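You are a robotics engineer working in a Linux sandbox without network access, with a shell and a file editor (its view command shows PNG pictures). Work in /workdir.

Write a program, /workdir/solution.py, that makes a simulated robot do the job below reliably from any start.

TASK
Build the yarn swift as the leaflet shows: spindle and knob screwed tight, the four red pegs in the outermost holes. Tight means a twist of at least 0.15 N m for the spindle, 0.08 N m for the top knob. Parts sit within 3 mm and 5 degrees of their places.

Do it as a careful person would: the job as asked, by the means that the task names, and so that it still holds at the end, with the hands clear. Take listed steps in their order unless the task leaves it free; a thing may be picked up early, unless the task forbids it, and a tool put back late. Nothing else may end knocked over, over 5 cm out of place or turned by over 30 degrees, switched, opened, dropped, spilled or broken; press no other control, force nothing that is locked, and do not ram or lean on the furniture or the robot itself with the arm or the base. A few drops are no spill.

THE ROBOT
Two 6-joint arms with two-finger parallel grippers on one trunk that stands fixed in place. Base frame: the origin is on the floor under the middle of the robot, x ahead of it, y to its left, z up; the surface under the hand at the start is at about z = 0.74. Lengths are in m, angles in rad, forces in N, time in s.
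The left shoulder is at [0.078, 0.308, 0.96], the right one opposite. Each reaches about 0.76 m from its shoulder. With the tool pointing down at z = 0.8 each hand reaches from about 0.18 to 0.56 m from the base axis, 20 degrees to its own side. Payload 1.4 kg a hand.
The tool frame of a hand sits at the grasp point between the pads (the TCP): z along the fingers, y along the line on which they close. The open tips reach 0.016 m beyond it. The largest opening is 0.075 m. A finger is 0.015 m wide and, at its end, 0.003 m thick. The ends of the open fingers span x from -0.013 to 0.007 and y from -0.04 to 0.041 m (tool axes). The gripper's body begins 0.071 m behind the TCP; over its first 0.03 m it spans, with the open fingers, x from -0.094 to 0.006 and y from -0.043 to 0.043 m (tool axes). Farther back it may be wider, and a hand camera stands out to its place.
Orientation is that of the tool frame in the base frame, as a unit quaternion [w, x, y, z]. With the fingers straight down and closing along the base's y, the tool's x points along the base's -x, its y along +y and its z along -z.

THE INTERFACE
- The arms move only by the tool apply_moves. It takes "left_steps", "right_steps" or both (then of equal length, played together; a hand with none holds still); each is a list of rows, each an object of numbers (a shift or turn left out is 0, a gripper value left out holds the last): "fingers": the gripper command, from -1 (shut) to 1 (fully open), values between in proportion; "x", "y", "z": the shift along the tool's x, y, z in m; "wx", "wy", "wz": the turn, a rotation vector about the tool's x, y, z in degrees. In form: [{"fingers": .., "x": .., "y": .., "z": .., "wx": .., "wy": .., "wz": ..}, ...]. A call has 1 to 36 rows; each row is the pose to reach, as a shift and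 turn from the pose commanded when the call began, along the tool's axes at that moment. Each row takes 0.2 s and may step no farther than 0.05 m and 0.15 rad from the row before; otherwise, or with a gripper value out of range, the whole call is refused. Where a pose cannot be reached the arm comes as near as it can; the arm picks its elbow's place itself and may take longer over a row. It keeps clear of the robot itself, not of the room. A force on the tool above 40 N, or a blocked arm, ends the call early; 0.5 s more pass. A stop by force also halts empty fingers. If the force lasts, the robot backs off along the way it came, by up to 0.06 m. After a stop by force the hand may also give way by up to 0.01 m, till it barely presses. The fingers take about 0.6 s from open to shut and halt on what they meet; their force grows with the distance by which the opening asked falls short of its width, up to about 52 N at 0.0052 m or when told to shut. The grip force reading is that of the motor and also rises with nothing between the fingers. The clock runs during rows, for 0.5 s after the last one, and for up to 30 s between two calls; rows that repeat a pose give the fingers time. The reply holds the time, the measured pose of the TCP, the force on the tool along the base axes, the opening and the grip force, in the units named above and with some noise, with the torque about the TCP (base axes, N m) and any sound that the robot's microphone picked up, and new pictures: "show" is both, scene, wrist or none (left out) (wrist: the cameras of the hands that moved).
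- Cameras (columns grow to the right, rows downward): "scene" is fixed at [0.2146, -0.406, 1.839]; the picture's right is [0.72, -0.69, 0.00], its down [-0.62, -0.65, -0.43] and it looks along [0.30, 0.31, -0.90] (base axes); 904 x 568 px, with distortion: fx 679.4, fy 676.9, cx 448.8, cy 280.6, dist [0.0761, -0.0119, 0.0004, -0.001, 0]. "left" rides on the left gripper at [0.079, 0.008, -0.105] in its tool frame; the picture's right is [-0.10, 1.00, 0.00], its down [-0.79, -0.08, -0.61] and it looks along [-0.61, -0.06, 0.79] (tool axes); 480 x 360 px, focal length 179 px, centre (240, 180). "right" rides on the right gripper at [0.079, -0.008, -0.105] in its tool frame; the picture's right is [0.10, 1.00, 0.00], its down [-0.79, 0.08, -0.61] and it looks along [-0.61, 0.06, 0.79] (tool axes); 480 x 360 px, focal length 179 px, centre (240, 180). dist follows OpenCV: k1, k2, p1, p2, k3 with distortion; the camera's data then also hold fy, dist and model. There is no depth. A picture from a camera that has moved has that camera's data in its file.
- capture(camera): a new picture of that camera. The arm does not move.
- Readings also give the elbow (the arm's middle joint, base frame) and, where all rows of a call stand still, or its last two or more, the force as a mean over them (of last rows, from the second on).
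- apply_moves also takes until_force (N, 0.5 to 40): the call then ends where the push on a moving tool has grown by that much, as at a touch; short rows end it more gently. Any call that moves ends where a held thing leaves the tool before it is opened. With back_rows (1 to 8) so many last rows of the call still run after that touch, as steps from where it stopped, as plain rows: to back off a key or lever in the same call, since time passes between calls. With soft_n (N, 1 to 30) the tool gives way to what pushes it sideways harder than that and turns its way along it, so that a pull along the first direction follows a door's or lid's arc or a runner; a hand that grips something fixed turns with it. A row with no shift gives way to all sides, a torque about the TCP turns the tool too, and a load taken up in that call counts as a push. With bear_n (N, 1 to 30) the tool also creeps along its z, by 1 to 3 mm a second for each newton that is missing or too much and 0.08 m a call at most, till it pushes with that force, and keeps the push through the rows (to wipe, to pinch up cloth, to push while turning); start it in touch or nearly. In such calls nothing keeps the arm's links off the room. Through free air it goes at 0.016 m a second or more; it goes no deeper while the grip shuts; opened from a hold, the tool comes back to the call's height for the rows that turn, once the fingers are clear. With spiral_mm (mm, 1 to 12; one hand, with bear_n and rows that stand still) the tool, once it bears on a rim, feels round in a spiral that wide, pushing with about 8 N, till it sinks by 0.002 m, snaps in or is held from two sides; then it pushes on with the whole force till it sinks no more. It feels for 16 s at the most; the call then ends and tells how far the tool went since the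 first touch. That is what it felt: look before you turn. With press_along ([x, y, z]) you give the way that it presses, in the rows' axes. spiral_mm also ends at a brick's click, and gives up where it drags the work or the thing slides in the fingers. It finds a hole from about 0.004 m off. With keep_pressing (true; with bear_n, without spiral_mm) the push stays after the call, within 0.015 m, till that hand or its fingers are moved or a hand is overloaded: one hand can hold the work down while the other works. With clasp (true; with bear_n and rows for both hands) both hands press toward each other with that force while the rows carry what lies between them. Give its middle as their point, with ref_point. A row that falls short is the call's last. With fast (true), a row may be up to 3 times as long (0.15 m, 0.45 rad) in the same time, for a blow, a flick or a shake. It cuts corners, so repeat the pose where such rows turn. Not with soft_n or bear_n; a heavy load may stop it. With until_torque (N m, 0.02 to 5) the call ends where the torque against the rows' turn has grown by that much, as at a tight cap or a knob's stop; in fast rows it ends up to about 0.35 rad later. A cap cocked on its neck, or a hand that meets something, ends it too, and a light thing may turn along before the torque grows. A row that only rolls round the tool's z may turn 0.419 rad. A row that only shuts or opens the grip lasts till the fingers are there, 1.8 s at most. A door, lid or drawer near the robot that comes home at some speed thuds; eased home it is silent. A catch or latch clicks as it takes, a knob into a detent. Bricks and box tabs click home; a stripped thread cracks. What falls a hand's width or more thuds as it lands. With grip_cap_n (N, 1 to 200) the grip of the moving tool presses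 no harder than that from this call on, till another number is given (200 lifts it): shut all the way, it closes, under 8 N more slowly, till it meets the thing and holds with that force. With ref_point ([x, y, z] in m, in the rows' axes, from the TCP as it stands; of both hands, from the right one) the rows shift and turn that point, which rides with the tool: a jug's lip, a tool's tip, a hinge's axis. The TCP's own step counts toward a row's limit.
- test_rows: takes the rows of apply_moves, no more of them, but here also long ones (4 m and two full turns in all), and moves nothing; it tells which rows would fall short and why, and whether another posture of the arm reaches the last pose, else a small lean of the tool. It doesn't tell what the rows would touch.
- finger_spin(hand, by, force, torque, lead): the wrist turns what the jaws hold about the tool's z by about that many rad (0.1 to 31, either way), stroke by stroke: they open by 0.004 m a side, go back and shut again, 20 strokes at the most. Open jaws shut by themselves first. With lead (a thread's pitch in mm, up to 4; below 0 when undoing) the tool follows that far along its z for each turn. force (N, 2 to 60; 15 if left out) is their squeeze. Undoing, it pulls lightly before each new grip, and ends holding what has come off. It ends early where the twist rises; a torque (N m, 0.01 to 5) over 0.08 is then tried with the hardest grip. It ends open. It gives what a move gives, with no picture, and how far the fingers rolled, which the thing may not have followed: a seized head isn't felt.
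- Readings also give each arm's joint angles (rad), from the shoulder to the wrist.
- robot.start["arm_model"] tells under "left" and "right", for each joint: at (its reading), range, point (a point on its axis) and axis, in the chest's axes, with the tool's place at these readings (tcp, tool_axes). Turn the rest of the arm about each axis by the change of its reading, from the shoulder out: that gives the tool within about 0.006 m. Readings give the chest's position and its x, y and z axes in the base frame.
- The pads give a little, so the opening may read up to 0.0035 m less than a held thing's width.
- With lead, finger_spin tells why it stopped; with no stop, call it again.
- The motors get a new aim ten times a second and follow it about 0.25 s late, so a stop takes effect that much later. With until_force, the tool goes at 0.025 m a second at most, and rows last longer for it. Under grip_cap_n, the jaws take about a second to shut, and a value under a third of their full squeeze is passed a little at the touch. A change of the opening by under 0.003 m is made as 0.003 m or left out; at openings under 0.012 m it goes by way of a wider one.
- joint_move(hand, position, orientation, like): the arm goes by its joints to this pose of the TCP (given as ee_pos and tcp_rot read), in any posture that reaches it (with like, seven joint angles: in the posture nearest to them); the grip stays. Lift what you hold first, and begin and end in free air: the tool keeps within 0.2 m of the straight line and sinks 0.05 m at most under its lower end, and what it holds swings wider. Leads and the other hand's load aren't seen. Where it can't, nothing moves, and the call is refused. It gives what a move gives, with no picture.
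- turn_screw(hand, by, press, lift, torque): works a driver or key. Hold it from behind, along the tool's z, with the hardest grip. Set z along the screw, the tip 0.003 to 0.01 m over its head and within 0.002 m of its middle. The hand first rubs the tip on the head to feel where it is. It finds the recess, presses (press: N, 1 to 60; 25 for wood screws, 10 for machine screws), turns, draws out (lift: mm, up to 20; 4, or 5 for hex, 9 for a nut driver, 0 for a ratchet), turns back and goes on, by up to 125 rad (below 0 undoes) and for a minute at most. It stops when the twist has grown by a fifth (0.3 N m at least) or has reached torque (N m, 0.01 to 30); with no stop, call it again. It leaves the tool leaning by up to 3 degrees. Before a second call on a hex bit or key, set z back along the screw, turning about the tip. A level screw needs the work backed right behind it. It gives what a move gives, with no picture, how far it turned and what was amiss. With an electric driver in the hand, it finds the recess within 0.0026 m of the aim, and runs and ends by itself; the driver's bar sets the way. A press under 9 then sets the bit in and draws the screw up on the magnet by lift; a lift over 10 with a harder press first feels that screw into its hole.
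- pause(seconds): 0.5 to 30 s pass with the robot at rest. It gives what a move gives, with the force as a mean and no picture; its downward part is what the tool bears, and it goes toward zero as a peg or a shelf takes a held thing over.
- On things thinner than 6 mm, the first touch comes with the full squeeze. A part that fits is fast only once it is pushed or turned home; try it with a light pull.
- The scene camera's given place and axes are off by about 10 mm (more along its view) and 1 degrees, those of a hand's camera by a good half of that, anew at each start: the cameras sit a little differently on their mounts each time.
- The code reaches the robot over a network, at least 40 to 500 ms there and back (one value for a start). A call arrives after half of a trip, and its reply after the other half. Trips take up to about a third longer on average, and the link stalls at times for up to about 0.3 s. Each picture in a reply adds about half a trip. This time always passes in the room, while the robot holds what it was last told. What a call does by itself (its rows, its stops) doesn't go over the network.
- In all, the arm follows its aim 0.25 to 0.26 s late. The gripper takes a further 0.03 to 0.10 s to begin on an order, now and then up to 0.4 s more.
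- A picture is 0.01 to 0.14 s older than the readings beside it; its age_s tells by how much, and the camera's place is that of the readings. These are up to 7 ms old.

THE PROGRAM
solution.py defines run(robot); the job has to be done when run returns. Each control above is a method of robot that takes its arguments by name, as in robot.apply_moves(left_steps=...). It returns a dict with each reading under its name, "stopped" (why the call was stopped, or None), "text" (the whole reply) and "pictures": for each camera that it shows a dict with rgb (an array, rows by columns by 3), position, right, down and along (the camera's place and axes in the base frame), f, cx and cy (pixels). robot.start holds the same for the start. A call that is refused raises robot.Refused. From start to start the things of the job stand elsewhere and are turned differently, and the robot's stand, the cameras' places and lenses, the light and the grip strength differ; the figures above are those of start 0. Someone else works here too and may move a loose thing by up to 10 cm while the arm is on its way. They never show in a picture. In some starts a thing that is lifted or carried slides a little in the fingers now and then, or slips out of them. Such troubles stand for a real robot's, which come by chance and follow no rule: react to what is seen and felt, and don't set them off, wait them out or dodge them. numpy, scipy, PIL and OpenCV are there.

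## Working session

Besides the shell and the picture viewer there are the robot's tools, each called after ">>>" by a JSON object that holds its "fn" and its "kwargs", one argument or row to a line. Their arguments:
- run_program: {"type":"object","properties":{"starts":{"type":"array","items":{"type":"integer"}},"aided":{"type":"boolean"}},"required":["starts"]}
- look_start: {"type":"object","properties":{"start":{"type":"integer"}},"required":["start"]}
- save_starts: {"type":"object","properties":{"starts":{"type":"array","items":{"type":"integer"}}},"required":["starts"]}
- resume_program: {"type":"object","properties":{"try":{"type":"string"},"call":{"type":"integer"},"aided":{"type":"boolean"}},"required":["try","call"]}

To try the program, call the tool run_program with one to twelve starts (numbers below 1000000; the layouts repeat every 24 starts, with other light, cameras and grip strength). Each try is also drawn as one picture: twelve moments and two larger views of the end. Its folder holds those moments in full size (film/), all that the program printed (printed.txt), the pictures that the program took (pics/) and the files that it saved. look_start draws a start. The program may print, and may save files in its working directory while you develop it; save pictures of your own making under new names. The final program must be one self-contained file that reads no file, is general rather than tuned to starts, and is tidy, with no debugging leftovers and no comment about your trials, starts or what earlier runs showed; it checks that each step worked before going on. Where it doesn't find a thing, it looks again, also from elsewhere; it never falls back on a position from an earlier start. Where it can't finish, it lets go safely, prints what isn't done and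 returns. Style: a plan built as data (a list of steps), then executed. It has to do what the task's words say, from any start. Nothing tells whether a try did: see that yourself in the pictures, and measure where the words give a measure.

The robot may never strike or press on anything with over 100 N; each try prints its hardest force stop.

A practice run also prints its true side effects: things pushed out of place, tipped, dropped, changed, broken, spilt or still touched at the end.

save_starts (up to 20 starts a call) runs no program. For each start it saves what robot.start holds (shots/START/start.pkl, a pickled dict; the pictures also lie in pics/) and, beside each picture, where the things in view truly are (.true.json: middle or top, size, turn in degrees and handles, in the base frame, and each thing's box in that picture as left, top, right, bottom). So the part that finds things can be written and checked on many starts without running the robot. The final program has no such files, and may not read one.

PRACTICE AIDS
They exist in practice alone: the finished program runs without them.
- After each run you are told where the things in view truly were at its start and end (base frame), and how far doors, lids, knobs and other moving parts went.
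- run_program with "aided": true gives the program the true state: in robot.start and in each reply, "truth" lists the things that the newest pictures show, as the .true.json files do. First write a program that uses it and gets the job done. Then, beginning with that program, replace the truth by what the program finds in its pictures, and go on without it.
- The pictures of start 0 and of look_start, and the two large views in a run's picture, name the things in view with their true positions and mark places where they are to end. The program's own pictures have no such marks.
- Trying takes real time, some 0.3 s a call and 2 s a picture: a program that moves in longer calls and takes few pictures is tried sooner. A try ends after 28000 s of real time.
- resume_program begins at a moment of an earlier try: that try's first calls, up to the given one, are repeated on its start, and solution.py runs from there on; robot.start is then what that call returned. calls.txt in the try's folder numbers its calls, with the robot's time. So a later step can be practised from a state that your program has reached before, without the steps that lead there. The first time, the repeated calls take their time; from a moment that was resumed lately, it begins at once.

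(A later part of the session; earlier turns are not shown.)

```bash
cd /workdir && cat src/f_bench.py src/e_planning.py
```

```text
# ---------------------------------------------------------------------------------------------
# Looking and finding
# ---------------------------------------------------------------------------------------------

PEGS = [f"peg {number}" for number in (1, 2, 3, 4)]
ARMS = ("lower arm", "upper arm")
TWINS = {"studded foot": "cross foot", "cross foot": "studded foot", "lower arm": "upper arm", "upper arm": "lower arm"}
SEATS = {"spindle": HOLDERS["spindle holder"][0], "washer": raised(HOLDERS["washer pin"][0], 9 * MM),
         **dict(zip(PEGS, PEG_SEATS))}
# What the left hand looks at first, from how far and turned how; the right one mirrors it.
OVERVIEWS = [(0, 0.29, 0.33, 0), (0.06, 0.2, 0.26, 35), (-0.04, 0.04, 0.26, -35)]
LOOKOUTS = np.array([(0.0, 0.0), (0.06, -0.2), (-0.08, 0.0), (0.09, 0.26), (0.07, -0.36), (-0.1, -0.25),
                     (0.13, -0.08), (-0.1, 0.2), (0.12, 0.08), (-0.06, -0.4)])


@dataclass(frozen=True)
class Joint:
    """Where a part belongs."""
    part: Node
    base: Node
    seat: np.ndarray        # its pose in the base's frame
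    hover: float            # the height over the seat at which it is lined up
    near: float = 1.5 * MM  # the height over the seat under which it counts as on
    tip: float = 0          # the height over the seat at which it meets the tip of a thread, if it goes on one

    def goal(self):
        """The seat, turned about its z as near to the part's present heading as the part's shape allows."""
        return turned_like(self.base.world() @ self.seat, self.part)

    def misfit(self):
        return twist(inv(self.goal()) @ self.part.world())

    def aside(self):
        """How far the part is beside its seat, in the board's axes."""
        return (self.part.world() - self.goal())[:3, 3] * [1, 1, 0]

    def over(self, height, shift=0):
        """The tool's pose that holds the part at some height over the seat."""
        return frame(height * UP + shift) @ self.goal() @ inv(self.part.pose)


def turned_like(goal, part):
    turn = yaw_of(inv(goal) @ part.world())
    return goal @ flat(yaw=turn if part.kind.round else turn - wrap(turn, np.pi))


def look_alikes(pose):
    """The poses of an arm in which some of its holes lie where they do in this one."""
    return [pose @ flat(count * HOLE_PITCH) for count in range(-2, 3)]


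class Bench:
    """The two hands and the parts, and the ways to find the parts and to keep them in sight."""

    def __init__(self, robot):
        self.world = World()
        self.hands = [Hand(robot, self.world, side) for side in ("right", "left")]
        kinds = {name: kind for name, kind in KINDS.items() if name != "peg"} | dict.fromkeys(PEGS, KINDS["peg"])
        self.parts = {name: self.world.add(Node(name, self.world.board, np.eye(4), kind=kind), np.zeros(6))
                      for name, kind in kinds.items()}
        self.joints, self.homes = {}, {}    # where each part belongs, and where it was taken from
        self.loose = {part for name, part in self.parts.items() if name not in SEATS}   # what may stand anywhere
        for part in self.parts.values():
            part.known = False

    def calibrate(self, hand, picture):
        """Finds out how the camera sits on the hand, from the fingers that it shows."""
        fingers = list(hand.fingers.values())
        self.world.cov, _ = self.world.adjust(picture, hand.camera, fingers, self.world.cov, (24, 12, 5, 3))

    def rest(self, part, pose, shift=4, turn=3):
        """Notes that a part stands on the board, to within so many mm and degrees."""
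        self.world.reset(part, self.world.board, pose, spread(shift, shift, 0.03, 0.02, 0.02, turn))
        part.stray = doubt(6, 6, 0, 0, 0, 4)

    def lose(self, part):
        """Notes that a part has to be looked for. If the arms sit on it, they may have swung, too."""
        self.loose.add(part)
        if not part.under(self.world.board):
            self.rest(part, self.world.lying(*part.world()[:2, 3], yaw_of(part.world())))
        for node in (part, self.parts["lower arm"]):
            node.known = node.known and not node.under(part)

    def missing(self):
        return [part for part in self.parts.values() if not part.known]

    def in_holder(self, picture, camera, part):
        if part.name not in SEATS:
            return False
        world, seat = self.world, SEATS[part.name]
        _, seen = world.try_at(picture, camera, part, world.board, seat, doubt(1.5, 1.5, 0.5, 0.3, 0.3, 0))
        if seen.convincing(part.kind):
            world.reset(part, world.board, seat, spread(0.7, 0.7, 0.1, 1.5, 1.5, 0))
            part.stray = None
        return part.known

    def on_base(self, picture, camera, part):
        """Looks for a part where it has been brought to: on its seat, or caught on the way there."""
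        joint = self.joints.get(part.name)
        if not joint or not joint.base.found():
            return False
        if part.name == "lower arm":
            poses = [joint.seat @ flat(yaw=yaw) for yaw in np.arange(0, 360, 6) * DEG]
        else:
            poses = [raised(joint.seat, height) for height in np.arange(0, joint.hover, 8 * MM)]
        pose, seen = self.world.best_of(picture, camera, part, joint.base, poses, doubt(1, 1, 3, 1, 1, 3))
        if seen.convincing(part.kind) and seen.count >= 35:
            self.world.reset(part, joint.base, pose, spread(0.5, 0.5, 1, 1, 1, 1))
            part.stray = doubt(1, 1, 3, 1, 1, 8)
        return part.known

    def on_board(self, picture, camera, part):
        """Looks for a part that stands anywhere in a picture."""
        world, kind, found = self.world, part.kind, []
        loaded = any(other.parent is part for other in self.parts.values())
        guesses = world.candidates(picture, camera, part) if part in self.loose and kind.material != STEEL else []
        if loaded:
            guesses += [part.pose @ flat(yaw=yaw) for yaw in np.arange(-40, 50, 10) * DEG]
        for guess in guesses:
            cov = doubt(5, 5, 1.5, 0.7, 0.7, 0 if kind.round else 3)
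            pose, seen = world.try_at(picture, camera, part, world.board, guess, cov)
            if seen.share > 0.6 and kind.material == PINE:
                pose, seen = world.best_of(picture, camera, part, world.board, look_alikes(pose), cov)
            if seen.convincing(kind) and (kind.round or loaded or self.is_bar(picture, camera, part, pose, seen)):
                found.append((seen.merit, world.lying(*pose[:2, 3], yaw_of(pose))))
        if found:
            self.rest(part, max(found, key=lambda entry: entry[0])[1])
        return part.known

    def is_bar(self, picture, camera, part, pose, seen):
        """Whether enough of a bar shows, and its middle looks like its own rather than its twin's."""
        kind, world, cov = part.kind, self.world, doubt(0.3, 0.3, 0.3, 0.1, 0.1, 0.1)
        if seen.share < 0.75 or seen.marks.share < 0.6 or np.ptp(seen.edges.along) < 0.6 * kind.length * MM:
            return False
        own, other = (world.try_at(picture, camera, part, world.board, pose, cov, shape)[1]
                      for shape in (kind.shape, KINDS[TWINS[part.name]].shape))
        own, other = (sighting[abs(sighting.edges.along) < (kind.width / 2 + 4) * MM] for sighting in (own, other))
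        return own.count >= 15 and own.share > max(other.share + 0.2, 0.7)

    def look(self, hand, *focus):
        """Corrects the estimate with a new picture from a hand."""
        self.picture = hand.picture()
        self.sighting = self.world.observe(self.picture, hand.camera, focus)

    def seen(self, part):
        return self.world.of(self.sighting, part)

    def other(self, hand):
        return self.hands[1 - self.hands.index(hand)]

    def park(self, hand):
        pose = frame((0.26, 0.46 * SIDES[hand.side], 0.97), pointing(0.6 * SIDES[hand.side], 0.1))
        angles = backward(hand.side, pose)
        if abs(angles - hand.tool.angles).max() > 0.05:
            hand.follow(way_to(hand, hand.pose_at(angles)))

    def travel(self, hand, pose, opening=None):
        """Takes a hand over everything to a pose, with the other hand out of its way."""
        self.park(self.other(hand))
        hand.follow(way_to(hand, pose), opening=opening, show="wrist")

    def view(self, hand, point, distance=0.3, turn=0):
        """Moves a hand so that its camera sees a point well; returns False where it cannot."""
        poses = vantages(hand, point, distance + np.array([0, 0.04, 0.08]), (turn, 0, 35, -35))
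        if len(poses):
            self.travel(hand, poses[0], None if hand.held else WIDEST)
        return len(poses) > 0

    def regard(self, part):
        """Brings the camera that gets the nearest to a part over it; returns its hand."""
        point = part.world()[:3, 3]
        for hand in self.hands[::1 if apply(inv(self.world.trunk.world()), point)[1] < 0 else -1]:
            if self.view(hand, point, 0.2):
                return hand
        raise Trouble(f"no camera gets a view of the {part.name}")

    def search(self, hand):
        """Looks for all the parts that are not known in a new picture."""
        self.look(hand)
        for part in self.missing():
            if any(where(self.picture, hand.camera, part) for where in (self.in_holder, self.on_base, self.on_board)):
                TRACE("found", part.name, part.parent.name, part.world()[:3, 3] * 1e3)
                self.world.cov, _ = self.world.adjust(self.picture, hand.camera, [part], self.world.cov, (3,))

    def survey(self):
        """Finds out how the cameras sit and where the board is, and then finds all the parts."""
        for hand in self.hands:
            picture = hand.picture()
            self.calibrate(hand, picture)
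            if hand is self.hands[0]:
                self.world.register(picture, hand.camera)
        for hand in self.hands:
            sign, oriented = SIDES[hand.side], False
            for x, y, distance, turn in OVERVIEWS:
                if self.view(hand, np.array([x, y * sign, 0]), distance, turn * sign):
                    oriented = oriented or self.world.register(hand.picture(), hand.camera)
                    if oriented:
                        self.search(hand)
            if not oriented:
                raise Trouble(f"the {hand.side} camera does not find the board")
        self.find()

    def find(self, near=None):
        """Looks over the board from one place after another till all the parts are known."""
        spots = LOOKOUTS if near is None else [near, *sorted(LOOKOUTS, key=lambda spot: np.hypot(*(spot - near)))]
        for turn in (0, 50, -50):
            for spot in spots:
                hand = self.hands[int(apply(inv(self.world.trunk.world()), np.r_[spot, 0])[1] > 0)]
                if self.missing() and self.view(hand, np.r_[spot, 0], 0.26, turn):
                    self.search(hand)
            self.loose.update(self.missing())
        if self.missing():
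            raise Trouble("not found: " + ", ".join(part.name for part in self.missing()))

# ---------------------------------------------------------------------------------------------
# Planning
# ---------------------------------------------------------------------------------------------

LEANS = np.arange(0, 41, 5) * DEG
ROLLS = np.array([0, 5, -5, 10, -10, 15, -15]) * DEG
STROKE_STEP = 7 * DEG
SAG = 0.01      # the extra room under a carried part, in case it slides in the fingers


class Terrain:
    """The height of the things on the table, each widened by a margin."""
    CELL, CORNER, SIZE = 0.002, np.array([-0.5, -0.85]), np.array([500, 850])

    def __init__(self, world, margin, without=()):
        solids = KEEP_OUT.solids + [apply(world.trunk.world(), TRUNK.cloud)]
        solids += [apply(node.world(), solid) for node in world.bodies() for solid in node.shape.solids
                   if node.under(world.board) and not any(map(node.under, without))]
        heights = np.full(self.SIZE, -BOARD_THICKNESS, np.float32)
        for solid in sorted(solids, key=lambda points: points[:, 2].max()):
            cv2.fillConvexPoly(heights, cv2.convexHull(self.cells(solid)[:, ::-1].copy()), float(solid[:, 2].max()))
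        size = 2 * round(margin / self.CELL) + 1
        self.heights = cv2.dilate(heights, cv2.getStructuringElement(cv2.MORPH_ELLIPSE, (size, size)))

    @classmethod
    def for_travel(cls, world):
        """A wide berth for everything, and for what is not found yet, wherever it may be."""
        terrain, unfound = cls(world, 0.012), [node for node in world.nodes if node.kind and not node.found()]
        tops = [apply(node.world(), node.shape.cloud)[:, 2].max() for node in unfound]
        terrain.heights = np.maximum(terrain.heights, max(tops, default=-1) - 0.01)
        return terrain

    def cells(self, points):
        return np.clip(np.round((points[..., :2] - self.CORNER) / self.CELL), 0, self.SIZE - 1).astype(np.int32)

    def clearance(self, poses, cloud):
        """How high the lowest point of a cloud is over the terrain, for each of its poses."""
        points = cloud @ np.swapaxes(poses[..., :3, :3], -1, -2) + poses[..., None, :3, 3]
        cells = self.cells(points)
        return (points[..., 2] - self.heights[cells[..., 0], cells[..., 1]]).min(-1)


def outward(hand, point):
    """The heading from a hand's shoulder to a point."""
    x, y, _ = point - apply(hand.stand.world(), shoulder(hand.side))
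    return np.arctan2(y, x)


def leaning_out(hand, pose):
    """The joint angles for a pose, with the tool leaned outward as far as its reach asks for."""
    heading = rz(outward(hand, pose[:3, 3]))
    angles = hand.angles(np.array([frame(pose[:3, 3], heading @ ry(-lean) @ heading.T @ pose[:3, :3])
                                   for lean in np.arange(0, 45, 1.5) * DEG]))
    return angles[np.argmax(np.minimum(slack(angles), 0.035))]


def within_reach(hand, pose):
    return hand.pose_at(leaning_out(hand, pose))


def way_to(hand, goal):
    """Joint angles that lead a hand and its load up, across and down to a pose, as low as is safe."""
    terrain, start, cloud = Terrain.for_travel(hand.world), hand.pose, hand.cloud(max(hand.opening, 0.06))
    if hand.held:
        load = apply(inv(start) @ raised(hand.held.world(), -SAG), hand.held.shape.cloud)
        cloud = np.vstack([hand.cloud(hand.opening), load])
    for height in np.arange(min(start[2, 3], goal[2, 3]), 0.32, 0.012):
        tops = [raised(pose, max(height - pose[2, 3], 0)) for pose in (start, goal)]
        up, over = (leaning_out(hand, pose) for pose in tops)
        across = up + np.outer(eased(3 + int(abs(over - up).max() / 0.075)), over - up)
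        if terrain.clearance(np.array([hand.pose_at(angles) for angles in [up, *across]]), cloud).min() > 0.012:
            break
    else:
        raise Trouble(f"the {hand.side} hand has no free way")
    rise, fall = ([leaning_out(hand, pose) for pose in line(a, b, eased(3 + int(abs(b - a)[2, 3] / 0.02)))]
                  if abs(b - a)[2, 3] > MM else [] for a, b in ((start, tops[0]), (tops[1], goal)))
    return [*rise, *across, *fall]


def vantages(hand, point, distances, turns):
    """Poses from which a hand's camera sees a point in front of the fingers, the easiest first."""
    sights = [np.array([-np.sin(0.35), 0, np.cos(0.35)]) * distance + hand.camera.pose[:3, 3] for distance in distances]
    axes = [pointing(outward(hand, point) + turn * DEG, lean * DEG) for turn in turns for lean in range(-5, 50, 5)]
    poses = np.array([frame(point - rotation @ sight, rotation) for sight in sights for rotation in axes])
    free = Terrain.for_travel(hand.world).clearance(poses, hand.cloud(WIDEST)) > 0.02
    return poses[free & hand.reaches(poses, WIDEST, 0.06)]


def side_vantage(hand, busy, point):
    """The pose, clear of the busy hand, from which a hand best sees how far a point is from the busy one's camera."""
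    aside = rz(outward(busy, point) + SIDES[hand.side] * np.pi / 2)[:, 0]
    border = max((apply(busy.pose, busy.cloud(busy.opening)) @ aside).max(), point @ aside + 0.05) + 0.04
    depth = unit(point - busy.camera.world()[:3, 3])

    def merit(pose):
        ray = point - apply(pose, hand.camera.pose[:3, 3])
        return np.linalg.norm(np.cross(ray, depth)) / (ray @ ray)

    def clear(pose):
        way = map(hand.pose_at, np.linspace(hand.tool.angles, hand.angles(pose), 12)[1:])
        wrists = (np.linalg.norm(apply(passed - busy.pose, -DOWN @ WRIST_TO_TOOL)) for passed in way)
        return (apply(pose, hand.cloud(WIDEST)) @ aside).min() > border and min(wrists) > 0.21

    poses = vantages(hand, point, np.arange(0.2, 0.45, 0.04), (0, 20, -20, 40, -40))
    return next(filter(clear, sorted(poses, key=merit, reverse=True)), None)


def holding(grip, lean, offset=0, roll=0):
    """The tool's pose in the frame of a part that it holds. A roll lasts only till the fingers close."""
    height = grip.tips + 16 * np.cos(lean) + 6 * np.sin(lean)
    waist = max(grip.waist, grip.tips + 6 * np.sin(lean) + 2)
    pivot = frame(np.array([offset, 0, waist + abs(np.sin(roll)) * grip.opening / MM / 2]) * MM, rx(roll))
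    return pivot @ frame(np.array([-np.tan(lean), 0, 1]) * (height - waist) * MM, pointing(0, lean))


def turns(kind):
    """The turns about its own z that leave a part the same."""
    return np.array([flat(yaw=yaw * DEG) for yaw in range(0, 360, 10 if kind.round else 180)])


class Room:
    """Rates tool poses by how freely a hand stands there and at some height over them."""

    def __init__(self, world, without=()):
        self.tight, self.wide = (Terrain(world, margin, without) for margin in (0.003, 0.009))

    def strain(self, hand, poses, opening, rise):
        fine, cloud = hand.reaches(poses, opening, 0.04), hand.cloud(opening)
        near, strain = poses[fine], np.full(fine.shape, np.inf)
        angles = hand.angles(np.stack([near, raised(near, rise)]))
        spare = slack(angles).min(0)
        strain[fine] = (0.25 * angles[0, :, 5] ** 2 + 0.05 / np.maximum(spare, 0.04)
                        + (self.wide.clearance(near, cloud[cloud[:, 2] < -0.05]) < 0.008)
                        + np.where((spare > 0.04) & (self.tight.clearance(near, cloud) > -2.5 * MM), 0, np.inf))
        return strain


class Holds:
    """For each hand and each way to hold a part at a pose: the easiest tool pose, and how hard that is."""

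    def __init__(self, hands, kind, pose, room, rise, rolls=(0,), only=None):
        ways = list(product(LEANS, kind.grip.offsets))
        holds = np.array([[holding(kind.grip, *way, roll) for roll in rolls] for way in ways])
        costs = [(lean / (40 * DEG)) ** 2 + (offset / 100) ** 2 + 0.15 * (offset < 0) for lean, offset in ways]
        awkward = np.add.outer(costs, np.repeat(np.square(rolls) / (7 * DEG) ** 2, len(turns(kind))))
        if only is not None:
            holds, awkward = only[None, None], 0
        poses = (pose @ turns(kind) @ holds[:, :, None]).reshape(len(holds), -1, 4, 4)
        strains = np.array([awkward + room.strain(hand, poses, kind.grip.opening, rise) for hand in hands])
        self.hands, self.strain = hands, strains.min(2)
        self.poses = poses[np.arange(len(holds)), strains.argmin(2)]


class Carry:
    """The easiest way for one hand to take a part at one place and put it at another."""

    def __init__(self, start, goal):
        strains = start.strain + goal.strain
        best = np.unravel_index(strains.argmin(), strains.shape)
        self.strain, self.hand = strains[best], start.hands[best[0]]
        self.take, self.put = start.poses[best], goal.poses[best]


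def free_places(world, part, near):
    """Poses on the board where a part can lie with room around it, the nearest to a point first."""
    grid = product(np.arange(-0.14, 0.15, 0.04), np.arange(-0.33, 0.34, 0.03))
    spots = sorted(grid, key=lambda spot: np.hypot(*(spot - near[:2])))
    poses = np.array([flat(x, y, 0, yaw) for x, y in spots for yaw in ([0] if part.kind.round else [0, np.pi / 2])])
    underside = part.shape.cloud * [1, 1, 0]
    free = Terrain(world, 0.022, [part]).clearance(poses, underside) > -MM
    return [pose for pose in poses[free] if (abs(apply(pose, underside)[:, :2]) < (BOARD_X, BOARD_Y)).all()]


def route(hands, part, goal, hover):
    """The carry that takes a part to its goal, or else to a place where it can be gripped anew; and that place."""
    world, kind = hands[0].world, part.kind
    room, holders = Room(world, [part]), [hand for hand in hands if hand.held is part]
    first, hold = (holders, inv(part.pose)) if holders else (hands, None)
    start = Holds(first, kind, part.world(), room, 0.03, (0,) if kind.round else ROLLS, hold)
    if holders:
        start.strain[:] = 0
    end = Holds(hands, kind, goal, room, hover + 0.015)
    carry, stop = Carry(start, Holds(first, kind, goal, room, hover + 0.015, only=hold)), None
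    strain = carry.strain
    for place in free_places(world, part, goal[:3, 3] * 0.6 + part.world()[:3, 3] * 0.4)[:14] if strain > 4 else ():
        there = Carry(start, Holds(first, kind, place, room, 0.03, only=hold))
        onward = Carry(Holds(hands, kind, place, room, 0.03), end)
        if there.strain + onward.strain < strain:
            carry, stop, strain = there, place, there.strain + onward.strain
    if np.isinf(strain):
        raise Trouble(f"no hand can bring the {part.name} to its place")
    return carry, stop


def longest_stroke(hands, grip, pose, terrain):
    """The hand that can turn a round part at pose the farthest, and its clockwise sweep in the part's frame."""
    best = None, []
    for lean, hand in product(LEANS, hands):
        heading = outward(hand, pose[:3, 3]) - yaw_of(pose)
        holds = np.array([flat(yaw=heading + step * STROKE_STEP) for step in range(14, -15, -1)]) @ holding(grip, lean)
        free = hand.reaches(pose @ holds, grip.opening, 0.04)
        free &= terrain.clearance(pose @ holds, hand.cloud(grip.opening)) > 0
        for run in np.split(np.arange(len(free)), np.flatnonzero(np.diff(free)) + 1):
            if free[run[0]] and len(run) > len(best[1]) + 1:
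                best = hand, holds[run]
    if best[0] is None:
        raise Trouble("no hand has room to turn")
    return best
```

```bash
cd /workdir && cat src/b_shapes.py src/d_hands.py
```

```text
# ---------------------------------------------------------------------------------------------
# Shapes
# ---------------------------------------------------------------------------------------------

UNKNOWN, FELT, TABLE, PINE, WALNUT, RED, WHITE, BRASS, BLACK, STEEL, SHEEN, HOLE, GRIPPER = range(13)
# Brightness, warmth and greenness of each material against the felt, on a logarithmic scale.
COLOURS = np.array([[0, 0, 0], [0, 0, 0], [0.2, 0.13, 0.45], [0.45, 0.65, 0.18], [-0.1, 0.7, -0.05],
                    [-0.1, 1.05, -0.8], [0.85, 0.2, 0.05], [0.2, 1.25, 0.9], [-0.6, 0.1, 0],
                    [0, 0.1, 0], [0.5, 0.1, 0], [-2, 0, 0], [-2, 0.05, 0]])
OUTER_HOLE, HOLE_PITCH = 0.19, 0.035


class Shape:
    """The convex solids and the sharp edges of a thing, given in mm in its own frame."""

    def __init__(self):
        self.lofts, self.cones, self.holes, self.lines, self.solids = [], [], [], [], []

    def line(self, *corners):
        for start, end in zip(corners, corners[1:]):
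            self.lines.append(self.dotted(np.array(start) * MM, np.array(end) * MM))
        return self

    @staticmethod
    def dotted(start, end):
        count = max(1, int(np.linalg.norm(end - start) / MM))
        step = (end - start) / count
        return start + np.outer(np.arange(count) + 0.5, step), np.tile(step, (count, 1))

    def circle(self, x, z, radius):
        count = 4 * max(8, int(1.5 * radius))
        for quarter in np.split((np.arange(count) + 0.5) * 2 * np.pi / count, 4):
            c, s = radius * np.cos(quarter), radius * np.sin(quarter)
            self.lines.append((np.c_[x + c, s, z + 0 * c] * MM, np.c_[-s, c, 0 * c] * 2 * np.pi / count * MM))
        return self

    def loft(self, low, high, material):
        """The solid between two level rectangles, each given as (x0, x1, y0, y1, z)."""
        low, high = np.array(low) * MM, np.array(high) * MM
        signs = np.array([-1, 1, -1, 1])
        slopes = (high[:4] - low[:4]) / (high[4] - low[4])
        normals = np.vstack([signs[:, None] * np.c_[[1, 1, 0, 0], [0, 0, 1, 1], -slopes], -UP, UP])
        limits = np.r_[signs * (low[:4] - slopes * low[4]), -low[4], high[4]]
        self.lofts.append((normals, limits, material))
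        self.solids.append(np.array([point for x0, x1, y0, y1, z in np.linspace(low, high, 4)
                                     for point in product(np.linspace(x0, x1, 2 + int((x1 - x0) / 0.02)),
                                                          np.linspace(y0, y1, 2 + int((y1 - y0) / 0.02)), [z])]))
        return self

    def box(self, x, y, z, material):
        return self.loft((*x, *y, z[0]), (*x, *y, z[1]), material)

    def outline(self, corners, y):
        """The edges of a prism with these (x, z) corners."""
        for (x0, z0), (x1, z1) in zip(corners, corners[1:] + corners[:1]):
            self.line((x1, y[0], z1), (x0, y[0], z0), (x0, y[1], z0), (x1, y[1], z1))
        return self

    def block(self, x, y, z, material):
        return self.box(x, y, z, material).outline([(x[0], z[0]), (x[1], z[0]), (x[1], z[1]), (x[0], z[1])], y)

    def lathe(self, profile, material):
        """A round solid about z with these (radius, z) corners."""
        for (r0, z0), (r1, z1) in zip(profile, profile[1:]):
            if z1 > z0:
                self.cones.append((np.array([z0, z1, r0, r1]) * MM, material))
                self.solids.append(np.array([(r * np.cos(angle), r * np.sin(angle), z) for r, z in ((r0, z0), (r1, z1))
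                                             for angle in np.arange(0, 360, 30) * DEG]) * MM)
        for radius, z in profile:
            self.circle(0, z, radius)
        return self

    def hole(self, x, z, radius):
        self.holes.append(np.array([x, z, radius]) * MM)
        return self.circle(x, z, radius)

    @cached_property
    def cloud(self):
        return np.vstack(self.solids)

    @cached_property
    def corners(self):
        return np.array(list(product(*zip(self.cloud.min(0) - MM, self.cloud.max(0) + MM))))

    def edges(self, eye):
        """Points on the edges as seen from eye, their steps along the edge and the edge's number."""
        lines = list(self.lines)
        for (z0, z1, r0, r1), _ in self.cones:
            sine = (r0 + (r1 - r0) * (eye[2] - z0) / (z1 - z0)) / max(np.hypot(eye[0], eye[1]), 1e-9)
            if abs(sine) < 1:
                for angle in np.arctan2(eye[1], eye[0]) + np.array([1, -1]) * np.arccos(sine):
                    out = np.array([np.cos(angle), np.sin(angle), 0])
                    lines.append(self.dotted(r0 * out + z0 * UP, r1 * out + z1 * UP))
        points, steps = zip(*lines)
        return np.vstack(points), np.vstack(steps), np.repeat(np.arange(len(lines)), [len(p) for p in points])

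    def cast(self, eye, rays):
        """The depth, material and normal of the first surface on each ray from eye."""
        depth, material, normal = np.full(len(rays), np.inf), np.zeros(len(rays), int), np.zeros(rays.shape)

        def record(reached, hit, stuff):
            hit &= (reached > 0) & (reached < depth)
            depth[hit], material[hit] = reached[hit], stuff
            return hit

        with np.errstate(all="ignore"):
            for normals, limits, stuff in self.lofts:
                rate = normals @ rays.T
                crossing = (limits - normals @ eye)[:, None] / rate
                entries = np.where(rate < 0, crossing, -np.inf)
                entry = entries.max(0)
                hit = record(entry, entry <= np.where(rate >= 0, crossing, np.inf).min(0), stuff)
                normal[hit] = unit(normals)[entries[:, hit].argmax(0)]
            for (z0, z1, r0, r1), stuff in self.cones:
                slope = (r1 - r0) / (z1 - z0)
                level = r0 + slope * (eye[2] - z0)
                a = rays[:, 0] ** 2 + rays[:, 1] ** 2 - (slope * rays[:, 2]) ** 2
                b = rays[:, :2] @ eye[:2] - level * slope * rays[:, 2]
                entry = (-b - np.sqrt(b * b - a * (eye[:2] @ eye[:2] - level ** 2))) / a
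                hit = record(entry, abs(eye[2] + entry * rays[:, 2] - (z0 + z1) / 2) <= (z1 - z0) / 2, stuff)
                outward = unit(eye[:2] + entry[hit, None] * rays[hit, :2])
                normal[hit] = unit(np.c_[outward, np.full(len(outward), -slope)])
                for z, radius, facing in ((z0, r0, -1), (z1, r1, 1)):
                    if (eye[2] - z) * facing > 0:
                        entry = (z - eye[2]) / rays[:, 2]
                        off = np.hypot(eye[0] + entry * rays[:, 0], eye[1] + entry * rays[:, 1])
                        normal[record(entry, off <= radius, stuff)] = facing * UP
            spots = eye + depth[:, None] * rays
            for x, z, radius in self.holes:
                material[(abs(spots[:, 2] - z) < 1e-5) & (np.hypot(spots[:, 0] - x, spots[:, 1]) < radius)] = HOLE
        return depth, material, normal


def lapped_bar(length, width, height, material, notch_up):
    """A bar along x with a half-lap notch that takes another of its kind."""
    end, notch, half, y = length / 2, width / 2 + 0.5, height / 2, (-width / 2, width / 2)
    whole, cut = (0, height) if notch_up else (height, 0)
    shape = Shape().box((-end, -notch), y, (0, height), material).box((notch, end), y, (0, height), material)
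    shape.box((-notch, notch), y, sorted((whole, half)), material)
    return shape.outline([(-end, whole), (end, whole), (end, cut), (notch, cut), (notch, half),
                          (-notch, half), (-notch, cut), (-end, cut)], y)


def long_arm(notch_up):
    shape = lapped_bar(420, 28.2, 18, PINE, notch_up).hole(0, 9 if notch_up else 18, 5.7)
    for x in (OUTER_HOLE - HOLE_PITCH * np.arange(3)) / MM:
        shape.hole(x, 18, 5).hole(-x, 18, 5)
    return shape


def finger(sign):
    """A finger in the tool's axes, with its gripping face at y = 0."""
    sections = [(-65, -94, 25), (-48.5, -70, 23.4), (-14, -27, 8.75), (1.5, -18.2, 5.2), (16, -5.3, 2.9)]
    rectangles = [(back, 6, *sorted((0, sign * thick)), z) for z, back, thick in sections]
    shape = Shape()
    for low, high in zip(rectangles, rectangles[1:]):
        shape.loft(low, high, GRIPPER)
    shape.line(*[(6, sign * thick, z) for z, _, thick in sections[1:]])
    return shape.line(*[(back, 0, z) for z, back, _ in sections[2:]])


FINGERS = {sign: finger(sign) for sign in (1, -1)}
PALM = Shape().box((-94, 7), (-45, 45), (-102, -56), GRIPPER).box((-80, -8), (-36, 36), (-200, -102), GRIPPER)
CAMERA = Shape().box((-16, 16), (-16, 16), (-32, -1), GRIPPER)
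BOARD_X, BOARD_Y, BOARD_THICKNESS = 0.18, 0.37, 0.008
BOARD = Shape().block((-180, 180), (-370, 370), (-8, 0), FELT)
TABLE_TOP = Shape().box((-215, 400), (-520, 620), (-30, -8), TABLE)
# The holders that are fixed to the board, with their places on it.
HOLDERS = {
    "peg block": (flat(0.095, 0.2975), Shape().block((-55, 55), (-47.5, 47.5), (0, 14), PINE)),
    "spindle holder": (flat(0.13, 0.19), Shape().lathe([(20, 0), (20, 11)], PINE)),
    "washer pin": (flat(-0.125, -0.27), Shape().lathe([(7, 0), (7, 9), (3.5, 9), (3.5, 17)], PINE)),
}
PEG_SEATS = [HOLDERS["peg block"][0] @ flat(x * MM, y * MM) for x in (-35, 35) for y in (-27.5, 27.5)]
# The room that is left to the leaflet behind the board and to the cloths beside it.
KEEP_OUT = Shape().box((-170, 120), (385, 650), (-8, 50), UNKNOWN)
for rise in range(0, 260, 30):
    KEEP_OUT.box((200 + rise / 2, 450), (-600, -35), (-8, rise + 15), UNKNOWN)
TRUNK = Shape().box((100, 150), (-560, 560), (740, 855), UNKNOWN)
PLAY = 0.014    # how much wider than a part the fingers open for it


@dataclass(frozen=True)
class Grip:
    """How the fingers hold an upright thing. Lengths are in mm, heights count from its underside."""
    girth: float            # how wide it is between the fingers
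    tips: float             # the height of the fingertips
    waist: float            # the height of the middle of the grip
    offsets: tuple = (0,)   # how far along it from its middle the grip may lie

    @property
    def opening(self):
        return self.girth * MM + PLAY

    def fits(self, opening):
        return -4 < opening / MM - self.girth < 2.5


@dataclass(frozen=True)
class Kind:
    """A sort of thing. Lengths are in mm."""
    shape: Shape
    material: int
    length: float           # its outline from above ...
    width: float
    level: float            # ... at the height where that shows best
    grip: Grip
    weight: float = 0       # in N

    @property
    def round(self):
        return self.length == self.width


FOOT = (WALNUT, 240, 40, 14, Grip(40, 3, 11, (-55, -38, 38, 55)), 1.3)
ARM = (PINE, 420, 28, 13, Grip(28, 2.5, 10, (-70, -50, -34, 34, 50, 70)), 1.1)
KINDS = {
    "studded foot": Kind(lapped_bar(240, 40, 20, WALNUT, True).lathe([(3, 10), (3, 31)], STEEL), *FOOT),
    "cross foot": Kind(lapped_bar(240, 40, 20, WALNUT, False).hole(0, 20, 3.6), *FOOT),
    "lower arm": Kind(long_arm(True), *ARM),
    "upper arm": Kind(long_arm(False), *ARM),
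    "collar": Kind(Shape().lathe([(22, 0), (22, 40)], WALNUT).hole(0, 40, 5.4),
                   WALNUT, 44, 44, 22, Grip(44, 10, 24), 0.4),
    "ring": Kind(Shape().lathe([(17, 0), (17, 8)], WHITE).hole(0, 8, 5.4),
                 WHITE, 34, 34, 8, Grip(34, 1, 5)),
    "washer": Kind(Shape().lathe([(13.4, 0), (13.4, 3)], BRASS),
                   BRASS, 27, 27, 2, Grip(27, -0.5, 1.5)),
    "knob": Kind(Shape().lathe([(14.7, 0), (14.7, 11), (13.5, 15), (9, 18), (1, 19)], BLACK),
                 BLACK, 30, 30, 9, Grip(30, 2, 8)),
    "spindle": Kind(Shape().lathe([(10, 0), (10, 19.7)], STEEL).lathe([(10, 19.7), (4.9, 25.5)], SHEEN)
                    .lathe([(4.9, 25.5), (4.9, 70), (2.8, 70), (2.8, 80)], STEEL),
                    STEEL, 20, 20, 20, Grip(10, 34, 50), 0.8),
    "peg": Kind(Shape().lathe([(4.5, 0), (4.5, 20), (7, 23), (5.8, 79.5), (8, 87), (7.5, 93.5), (5.5, 96)], RED),
                RED, 15, 15, 90, Grip(13, 54, 70)),
}

# ---------------------------------------------------------------------------------------------
# Hands
# ---------------------------------------------------------------------------------------------

WIDEST = 0.075
FRICTION = np.array([4, 11, 7, 5, 5, 5]) * 1e-3     # how far each joint trails its command
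STIFFNESS = np.array([80, 80, 80, 10, 10, 10])      # N m for each radian by which it trails
ROW = ("x", "y", "z", "wx", "wy", "wz")


def eased(count):
    """Shares of a way that begins and ends slowly."""
    shares = np.arange(1, count + 1) / count
    return shares * shares * (3 - 2 * shares)


def raised(pose, height):
    return flat(z=height) @ pose


def line(start, end, shares):
    turn = twist(inv(start) @ end)[3:]
    return np.array([frame(start[:3, 3] + share * (end - start)[:3, 3],
                           start[:3, :3] @ cv2.Rodrigues(share * turn)[0]) for share in shares])


class Hand:
    """An arm with its gripper and camera. Poses are true ones, as far as the world estimate knows."""

    def __init__(self, robot, world, side):
        self.robot, self.world, self.side = robot, world, side
        sign = SIDES[side]
        along = unit(np.array([-0.6084, -0.06 * sign, 0.7913]))
        down = unit(np.cross(along, [-0.0977 * sign, 0.9952, 0]))
        mount = frame((0.0795, 0.0075 * sign, -0.105), np.c_[np.cross(down, along), down, along])
        self.stand = world.add(Node("stand", world.trunk, flat(0.011, 0, -0.004)), spread(10, 5, 4, 0.4, 0.4, 0.1))
        self.tool = world.add(Tool(side, self.stand, self.reading(robot.start)), np.r_[Tool.OFFSETS, Tool.WOBBLE])
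        self.camera = world.add(Node("camera", self.tool, mount, CAMERA), spread(6, 6, 6, 0.35, 0.35, 0.35))
        self.fingers = {sign: world.add(Node("finger", self.tool, np.eye(4), FINGERS[sign])) for sign in FINGERS}
        self.aim = self.command = self.tool.angles
        self.friction, self.trim = FRICTION, np.zeros(6)
        self.held = self.source = None     # the part in the fingers, and the tool's pose where it was taken
        self.read(robot.start)

    @property
    def pose(self):
        return self.tool.world()

    def reading(self, reply):
        w, *xyz = reply[f"{self.side}_tcp_rot"]
        return backward(self.side, frame(reply[f"{self.side}_ee_pos"], Rotation.from_quat([*xyz, w]).as_matrix()))

    def read(self, reply):
        self.world.move(self.tool, self.reading(reply))
        self.opening = reply[f"{self.side}_gripper_width"]
        self.wrench = np.r_[reply[f"{self.side}_force"], reply[f"{self.side}_wrist_torque"]]
        self.snapshot = reply["pictures"].get(self.side)
        for sign, node in self.fingers.items():
            node.pose = flat(y=sign * self.opening / 2)

    def angles(self, poses):
        """The joint readings at which the tool truly has these poses."""
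        return backward(self.side, inv(self.stand.world()) @ poses) - self.tool.offsets()

    def pose_at(self, angles):
        return self.stand.world() @ forward(self.side, angles + self.tool.offsets())[0]

    def cloud(self, opening):
        """Points on the hand in the tool's axes, with the fingers this far apart."""
        fingers = [shape.cloud + (0, sign * opening / 2, 0) for sign, shape in FINGERS.items()]
        return np.vstack([*fingers, PALM.cloud, apply(self.camera.pose, CAMERA.cloud)])

    def reaches(self, poses, opening, spare):
        """Which poses leave the joints so much to spare and keep the hand off the robot's trunk."""
        angles = self.angles(poses)
        fine, cloud = slack(angles) > spare, self.cloud(opening)
        for index in np.argwhere(fine & (apply(inv(self.stand.world()), poses[..., :3, 3])[..., 0] < 0.34)):
            x, y, z = apply(forward(self.side, angles[tuple(index)])[0], cloud).T
            in_stand, in_shoulder = (x < 0.17) & (z < 0.87), (np.hypot(x - 0.06, abs(y) - 0.3) < 0.09) & (z < 1.03)
            fine[tuple(index)] = not (in_stand | in_shoulder).any()
        return fine

    def bias(self, point, force, torque=(0, 0, 0)):
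        """How far the joints must be told beyond where they are to exert a wrench at a point."""
        screws = adjoint(self.stand.world()) @ self.tool.screws
        return np.r_[force, np.cross(point, force) + torque] @ screws / STIFFNESS

    def send(self, commands, opening=None, **options):
        """Plays joint commands as rows, with as many rows between them as the step limits ask for."""
        path, turn = [self.command], 0.28 if options.get("fast") else 0.14
        for command in commands:
            step = twist(inv(forward(self.side, path[-1])[0]) @ forward(self.side, command)[0])
            count = 1 + int(max(np.linalg.norm(step[:3]) / 0.045, np.linalg.norm(step[3:]) / turn))
            path += list(np.linspace(path[-1], command, count + 1)[1:])
        path = np.clip(path[1:], LOWEST - [0, 0, 0.08, 0, 0, 0], HIGHEST - 0.003)
        grip = {} if opening is None else {"fingers": float(np.clip(2 * opening / WIDEST - 1, -1, 1))}
        for chunk in np.array_split(path, 1 + (len(path) - 1) // 36):
            origin = inv(forward(self.side, self.command)[0])
            steps = [twist(origin @ forward(self.side, angles)[0]) / np.repeat([1, DEG], 3) for angles in chunk]
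            rows = [dict(zip(ROW, step.tolist()), **grip) for step in steps]
            reply = self.robot.apply_moves(**{f"{self.side}_steps": rows}, **options)
            self.command = chunk[-1]
            self.read(reply)
            if reply["stopped"] or "out of reach" in reply["text"]:
                self.anchor()
                if self.held and "left the tool" in reply["text"]:
                    part, self.held = self.held, None
                    raise Lost(part)
                raise Trouble(f"the {self.side} arm was stopped: {reply['stopped'] or 'out of reach'}")

    def anchor(self):
        """Sets the command to where the arm is, after a stop has left it unknown."""
        self.aim = self.command = np.clip(self.tool.angles, LOWEST + 0.01, HIGHEST - 0.01)
        pose = forward(self.side, self.command)[0]
        orientation = np.roll(Rotation.from_matrix(pose[:3, :3]).as_quat(), 1).tolist()
        with suppress(self.robot.Refused):
            self.read(self.robot.joint_move(hand=self.side, position=pose[:3, 3].tolist(), orientation=orientation))

    def follow(self, path, bias=None, **options):
        """Goes through joint angles, leading each joint by its friction in the way that it has to go.

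        A bias presses on something. Without one the way is free, and what is left over improves the lead.
        """
        if slack(path[-1]) < -0.01:
            raise Trouble(f"the {self.side} arm does not reach far enough")
        at, commands = self.tool.angles, []
        load = self.bias(self.held.world()[:3, 3], self.held.kind.weight * UP) if self.held else 0
        for angles in path:
            way = np.tanh((angles - at) / 0.001)
            commands.append(angles + self.friction * way + self.trim + load + (0 if bias is None else bias))
            at = angles - np.clip(angles - at, -0.001, 0.001)
        self.aim = path[-1]
        self.send(commands + commands[-1:], **options)
        if bias is None:
            miss = np.clip(self.aim - self.tool.angles, -0.01, 0.01)
            self.trim = np.clip(self.trim + 0.5 * miss, -0.02, 0.02)
            self.friction = np.clip(self.friction + 0.3 * miss * way, FRICTION / 2, FRICTION * 2)

    def glide(self, pose, speed=0.1, **options):
        """Goes straight to a pose."""
        way = twist(inv(self.pose) @ pose)
        count = 2 + int(max(np.linalg.norm(way[:3]) / speed, np.linalg.norm(way[3:]) / (5 * speed)) / 0.2)
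        self.follow(self.angles(line(self.pose, pose, eased(count))), **options)

    def land(self, pose, before=(), **options):
        """Comes down on a pose from just above it, where the joints' friction is best known."""
        path = [raised(way, 8 * MM) for way in before]
        path += [raised(pose, height * MM) for height in (6, 8, 8, 6, 3.5, 1.2, 0)]
        self.follow(self.angles(np.array(path)), **options)

    def relax(self):
        """Stops pressing on what the hand touches."""
        self.follow([self.tool.angles], 0)

    def grip(self, opening, **options):
        self.send([self.command] * 2, opening, **options)

    def picture(self):
        data, self.snapshot = self.snapshot, None
        return Picture(data or self.robot.capture(camera=self.side)["pictures"][self.side])
```

```bash
cd /workdir && cat dev/rep.py && cat dev/t_peg.py && cat dev/harness.py && cat dev/wrapper.py && cat build.sh
```

```text
import glob
def rep(a,b):
    hits=[f for f in sorted(glob.glob('/workdir/src/[a-z]_*.py')) if a in open(f).read()]
    assert len(hits)==1 and open(hits[0]).read().count(a)==1,(hits,a[:90])
    s=open(hits[0]).read();open(hits[0],'w').write(s.replace(a,b))
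"""offline: all looks at a held peg: share, strays and error against the truth"""
import sys,glob,re,os;sys.path.insert(0,'/workdir/dev')
from harness import *
import swift as S
msgs=[];S.TRACE=lambda *a:msgs.extend(a)
rows=[]
for d in sorted(sum([glob.glob(f'/workdir/runs/{a}*') for a in sys.argv[1:]],[])):
    t=open(d+'/trace.txt').read();T={};B=None
    for n,name,kw,r in pickle.load(open(d+'/log.pkl','rb')):
        tr=r.get('truth') or [];tr=tr['things'] if isinstance(tr,dict) else tr
        T[n]=[x['centre'] for x in tr if x['name']=='skein peg']
        for x in tr:
            if x['name']=='work board' and B is None: B=S.flat(*x['centre'][:2],.748,(x['yaw']+90)*S.DEG)
    for n in re.findall(r'look\[(\d+)\][^\n]* peg \d \d+ [\d.]+ err',t):
        W,pic,cam,focus=load(f'{d}/obs/{int(n):04d}.pkl');p=focus[-1];msgs.clear()
        if cam.parent is not p.parent or not T.get(int(n)): continue
        before=p.pose;seen=W.observe(pic,cam,focus)
        c=S.apply(B@p.world(),(0,0,.048));e=min((c-x for x in T[int(n)]),key=np.linalg.norm)*1e3
        mv=np.linalg.norm((before-p.pose)[:3,3])*1e3
        rows.append((W.of(seen,p).share,np.linalg.norm(e),mv))
        if mv>3.5 or W.of(seen,p).share<.6: print(d[-12:],n,W.of(seen,p).count,round(W.of(seen,p).share,2),'moved %.1f'%mv,e.round(0),*msgs)
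rows=np.array(rows);print(len(rows),'share',np.percentile(rows[:,0],[1,5,25,50]).round(2),'err',np.percentile(rows[:,1],[50,90,99]).round(1))
import pickle,time,sys,os,cv2
import numpy as np
import swift
from viz import draw
np.set_printoptions(precision=2,suppress=True,linewidth=200)
class Logged:
    """robot wrapper that records each call"""
    def __init__(s,robot,n0=0):
        s.robot=robot;s.start=robot.start;s.Refused=robot.Refused;s.log=[];s.n=n0;s.last=robot.start;s.things=[]
        s.note(robot.start)
    def note(s,r):
        if r.get('truth'): s.things=r['truth']
    def __getattr__(s,name):
        if name.startswith('__'): raise AttributeError(name)
        f=getattr(s.robot,name)
        def call(**kw):
            r=f(**kw);s.n+=1;s.log.append((s.n,name,kw,{k:v for k,v in r.items() if k!='pictures'}));s.note(r)
            if name!='capture':
                s.last=r
                ex=[l for l in r['text'].split('\n') if l and not (':' in l and l.split(':')[0] in r)]
                if ex or r['stopped']: print(f'   [{s.n}]',(r['stopped'] or '').split(': ',1)[-1].replace('; the commanded pose is now the measured one',''),*ex)
            return r
        return call
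    def save(s): pickle.dump(s.log,open('log.pkl','wb'))
SHAPES={**{k:v.shape for k,v in swift.KINDS.items()},**{k:v[1] for k,v in swift.HOLDERS.items()},'board':swift.BOARD,'table':swift.TABLE_TOP,'palm':swift.PALM,'cam':swift.CAMERA,'f1':swift.FINGERS[1],'f-1':swift.FINGERS[-1]}
class P(pickle.Pickler):
    def persistent_id(s,o):
        if isinstance(o,Logged): return ('robot','')
        if isinstance(o,type) and o.__name__=='Refused': return ('none','')
        if isinstance(o,swift.Sighting): return ('none','')
        if isinstance(o,swift.Shape): return ('shape',next(k for k,v in SHAPES.items() if v is o))
        if isinstance(o,swift.Kind): return ('kind',next(k for k,v in swift.KINDS.items() if v is o))
        if isinstance(o,swift.Picture): return ('pic',dict(rgb=cv2.imencode('.png',o.rgb.astype(np.uint8))[1].tobytes(),f=o.focal,cx=o.centre[0]+.5,cy=o.centre[1]+.5))
def dump(o,fn):
    with open(fn,'wb') as f: P(f).dump(o)
def load(fn,robot=None):
    class U(pickle.Unpickler):
        def persistent_load(s,p):
            k,v=p
            if k=='none': return None
            if k=='pic': return swift.Picture(dict(v,rgb=cv2.imdecode(np.frombuffer(v['rgb'],np.uint8),1)))
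            return robot if k=='robot' else SHAPES[v] if k=='shape' else swift.KINDS[v]
    return U(open(fn,'rb')).load()
def snap(b,extra=None):
    r=b.hands[0].robot;os.makedirs('snap',exist_ok=True);dump((b,extra),f'snap/{r.n}.pkl');return r.n
def resume(robot,run,n):
    r=Logged(robot,n);b,extra=load(f'/workdir/runs/{run}/snap/{n}.pkl',r);return r,b,extra
def miss(W,k):
    T=ROBOT[0].__dict__.get('seen',{});S=swift
    L=T.get('skein peg' if k.name.startswith('peg') else NAMES.get(k.name,k.name))
    if 'work board' not in T or not L: return ''
    t=T['work board'][0];B=S.flat(*t['centre'][:2],.748,(t['yaw']+90)*S.DEG);c=S.apply(k.world(),(k.shape.cloud.min(0)+k.shape.cloud.max(0))/2)
    e,t=min(((c-S.apply(S.inv(B),t['centre']),t['tilt']) for t in L),key=lambda v:np.linalg.norm(v[0]))
    return f' err{(e*1e3).round().astype(int).tolist()}t{t}/{np.arccos(min(1,k.world()[2,2]))/S.DEG:.0f}'
def watch(verbose=False):
    """save the state before each observation, for offline replay"""
    orig=swift.World.observe;os.makedirs('obs',exist_ok=True)
    def observe(W,pic,cam,focus=()):
        n=ROBOT[0].n;dump((W,pic,cam,focus),f'obs/{n:04d}.pkl')
        before=cam.parent.world();seen=orig(W,pic,cam,focus)
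        if verbose: print(f'   look[{n}] {seen.share:.2f}',*[f'{k.name} {W.of(seen,k).count} {W.of(seen,k).share:.2f}'+(miss(W,k) if isinstance(k.parent,swift.Tool) else '') for k in focus if k.kind])
        return seen
    swift.World.observe=observe
ROBOT=[None];swift.Node.steady=False;swift.Node.play=None
NAMES={'collar':'wooden collar','ring':'bearing ring','washer':'brass washer','knob':'top knob'}
def errors(b,names=None):
    """estimate minus truth, board frame, mm"""
    import swift as S
    r=b.hands[0].robot;T=getattr(r,'seen',{})
    if 'work board' not in T: return ''
    t=T['work board'][0];B=S.flat(*t['centre'][:2],.748,(t['yaw']+90)*S.DEG);out=[]
    for k,p in b.parts.items():
        if not p.known or names and k not in names: continue
        c=(p.shape.cloud.min(0)+p.shape.cloud.max(0))/2;c=S.apply(p.world(),c)
        L=T.get('skein peg' if k.startswith('peg') else NAMES.get(k,k))
        if L:
            e=min((c-S.apply(S.inv(B),t['centre']) for t in L),key=np.linalg.norm)*1e3;out.append(f'{k[:5]} {e.round().astype(int).tolist()}')
    return ' '.join(out)
def _note(s,r):
    if r.get('truth'):
        tr=r['truth'];tr=tr['things'] if isinstance(tr,dict) else tr
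        s.things=tr;d={}
        for t in tr: d.setdefault(t['name'],[]).append(t)
        s.__dict__.setdefault('seen',{}).update(d)
Logged.note=_note
def truth_of(b,name):
    L=b.hands[0].robot.__dict__.get('seen',{}).get('skein peg' if name.startswith('peg') else NAMES.get(name,name),[])
    return [([round(c*1e3) for c in t['centre']],t['yaw'],t['tilt']) for t in L if not name.startswith('peg') or t['centre'][2]>.8 or t['tilt']>3]
def drive(robot,run=None,n=None,stop=None,first=None,verbose=False,fix=None,attempts=None):
    """runs the plan with snapshots and logs; all detail goes to trace.txt, a digest is printed"""
    import traceback,io
    out=sys.stdout;log=open('trace.txt','w',buffering=1);sys.stdout=log
    def say(*a): print(*a);print(*a,file=out)
    if run: robot,b,(k,trouble)=resume(robot,run,n)
    else: robot=Logged(robot);b=swift.Workshop(robot);k=0;trouble=None
    if first is not None: k=first
    b.__dict__.setdefault('loose',{p for n,p in b.parts.items() if n not in swift.SEATS});b.mishaps=(swift.Trouble,robot.Refused)
    ROBOT[0]=robot;watch(verbose);t0=time.time();digest=[]
    if fix: fix(b)
    try:
        while k<len(swift.PLAN) and k!=stop:
            text,action,args=swift.PLAN[k];ok=False
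            for attempt in range(attempts or swift.ATTEMPTS):
                print(f'\n== {k} {text} @{snap(b,(k,trouble))} t={time.time()-t0:.0f}')
                try:
                    if trouble: b.recover(b_trouble(b,trouble),attempt%2==0 and attempt>0)
                    action(b,**args);ok=True;trouble=None;break
                except (swift.Trouble,robot.Refused) as e:
                    trouble=(str(e),getattr(getattr(e,'part',None),'name',None))
                    where=[f.name for f in traceback.extract_tb(e.__traceback__)[1:]]
                    say(f'!! {k} @{robot.n} {e} in {">".join(where)}',truth_of(b,trouble[1] or args.get('part','studded foot')))
            name=args.get('part','lower arm')
            print('\n   truth',truth_of(b,name),'foot',truth_of(b,'studded foot'),errors(b,[name,'studded foot'] if k else None))
            digest.append(f'{k}@{robot.n}/{time.time()-t0:.0f}s')
            if not ok: say('GAVE UP at',text);break
            k+=1
        snap(b,(k,trouble))
        if k!=stop: b.leave();say('DONE' if k==len(swift.PLAN) else 'LEFT')
    except Exception: say(traceback.format_exc()[-1500:])
    finally: robot.save();say(*digest);sys.stdout=out
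def b_trouble(b,t): return swift.Lost(b.parts[t[1]]) if t[1] else swift.Trouble(t[0])
import sys; sys.path.insert(0,'/workdir/dev')
from harness import *
def run(robot): drive(robot,verbose=True,attempts=4)
#!/bin/bash
# dev/swift.py keeps the TRACE lines; dev/final.py is the program without them
cd /workdir
python3 - <<'P'
import glob,re
s="\n\n\n".join(open(f).read().strip("\n") for f in sorted(glob.glob("src/[a-z]_*.py")))+"\n"
open("dev/final.py","w").write(re.sub(r"(?m)^ *TRACE\(.*\n","",s))
open("dev/swift.py","w").write(s+'''

def TRACE(*values):
    if not values: return
    print(" ", *[(v * (1e3 if len(v) == 6 else 1)).round(1).tolist() if isinstance(v, np.ndarray) else v for v in values], end=";")
''')
P
```

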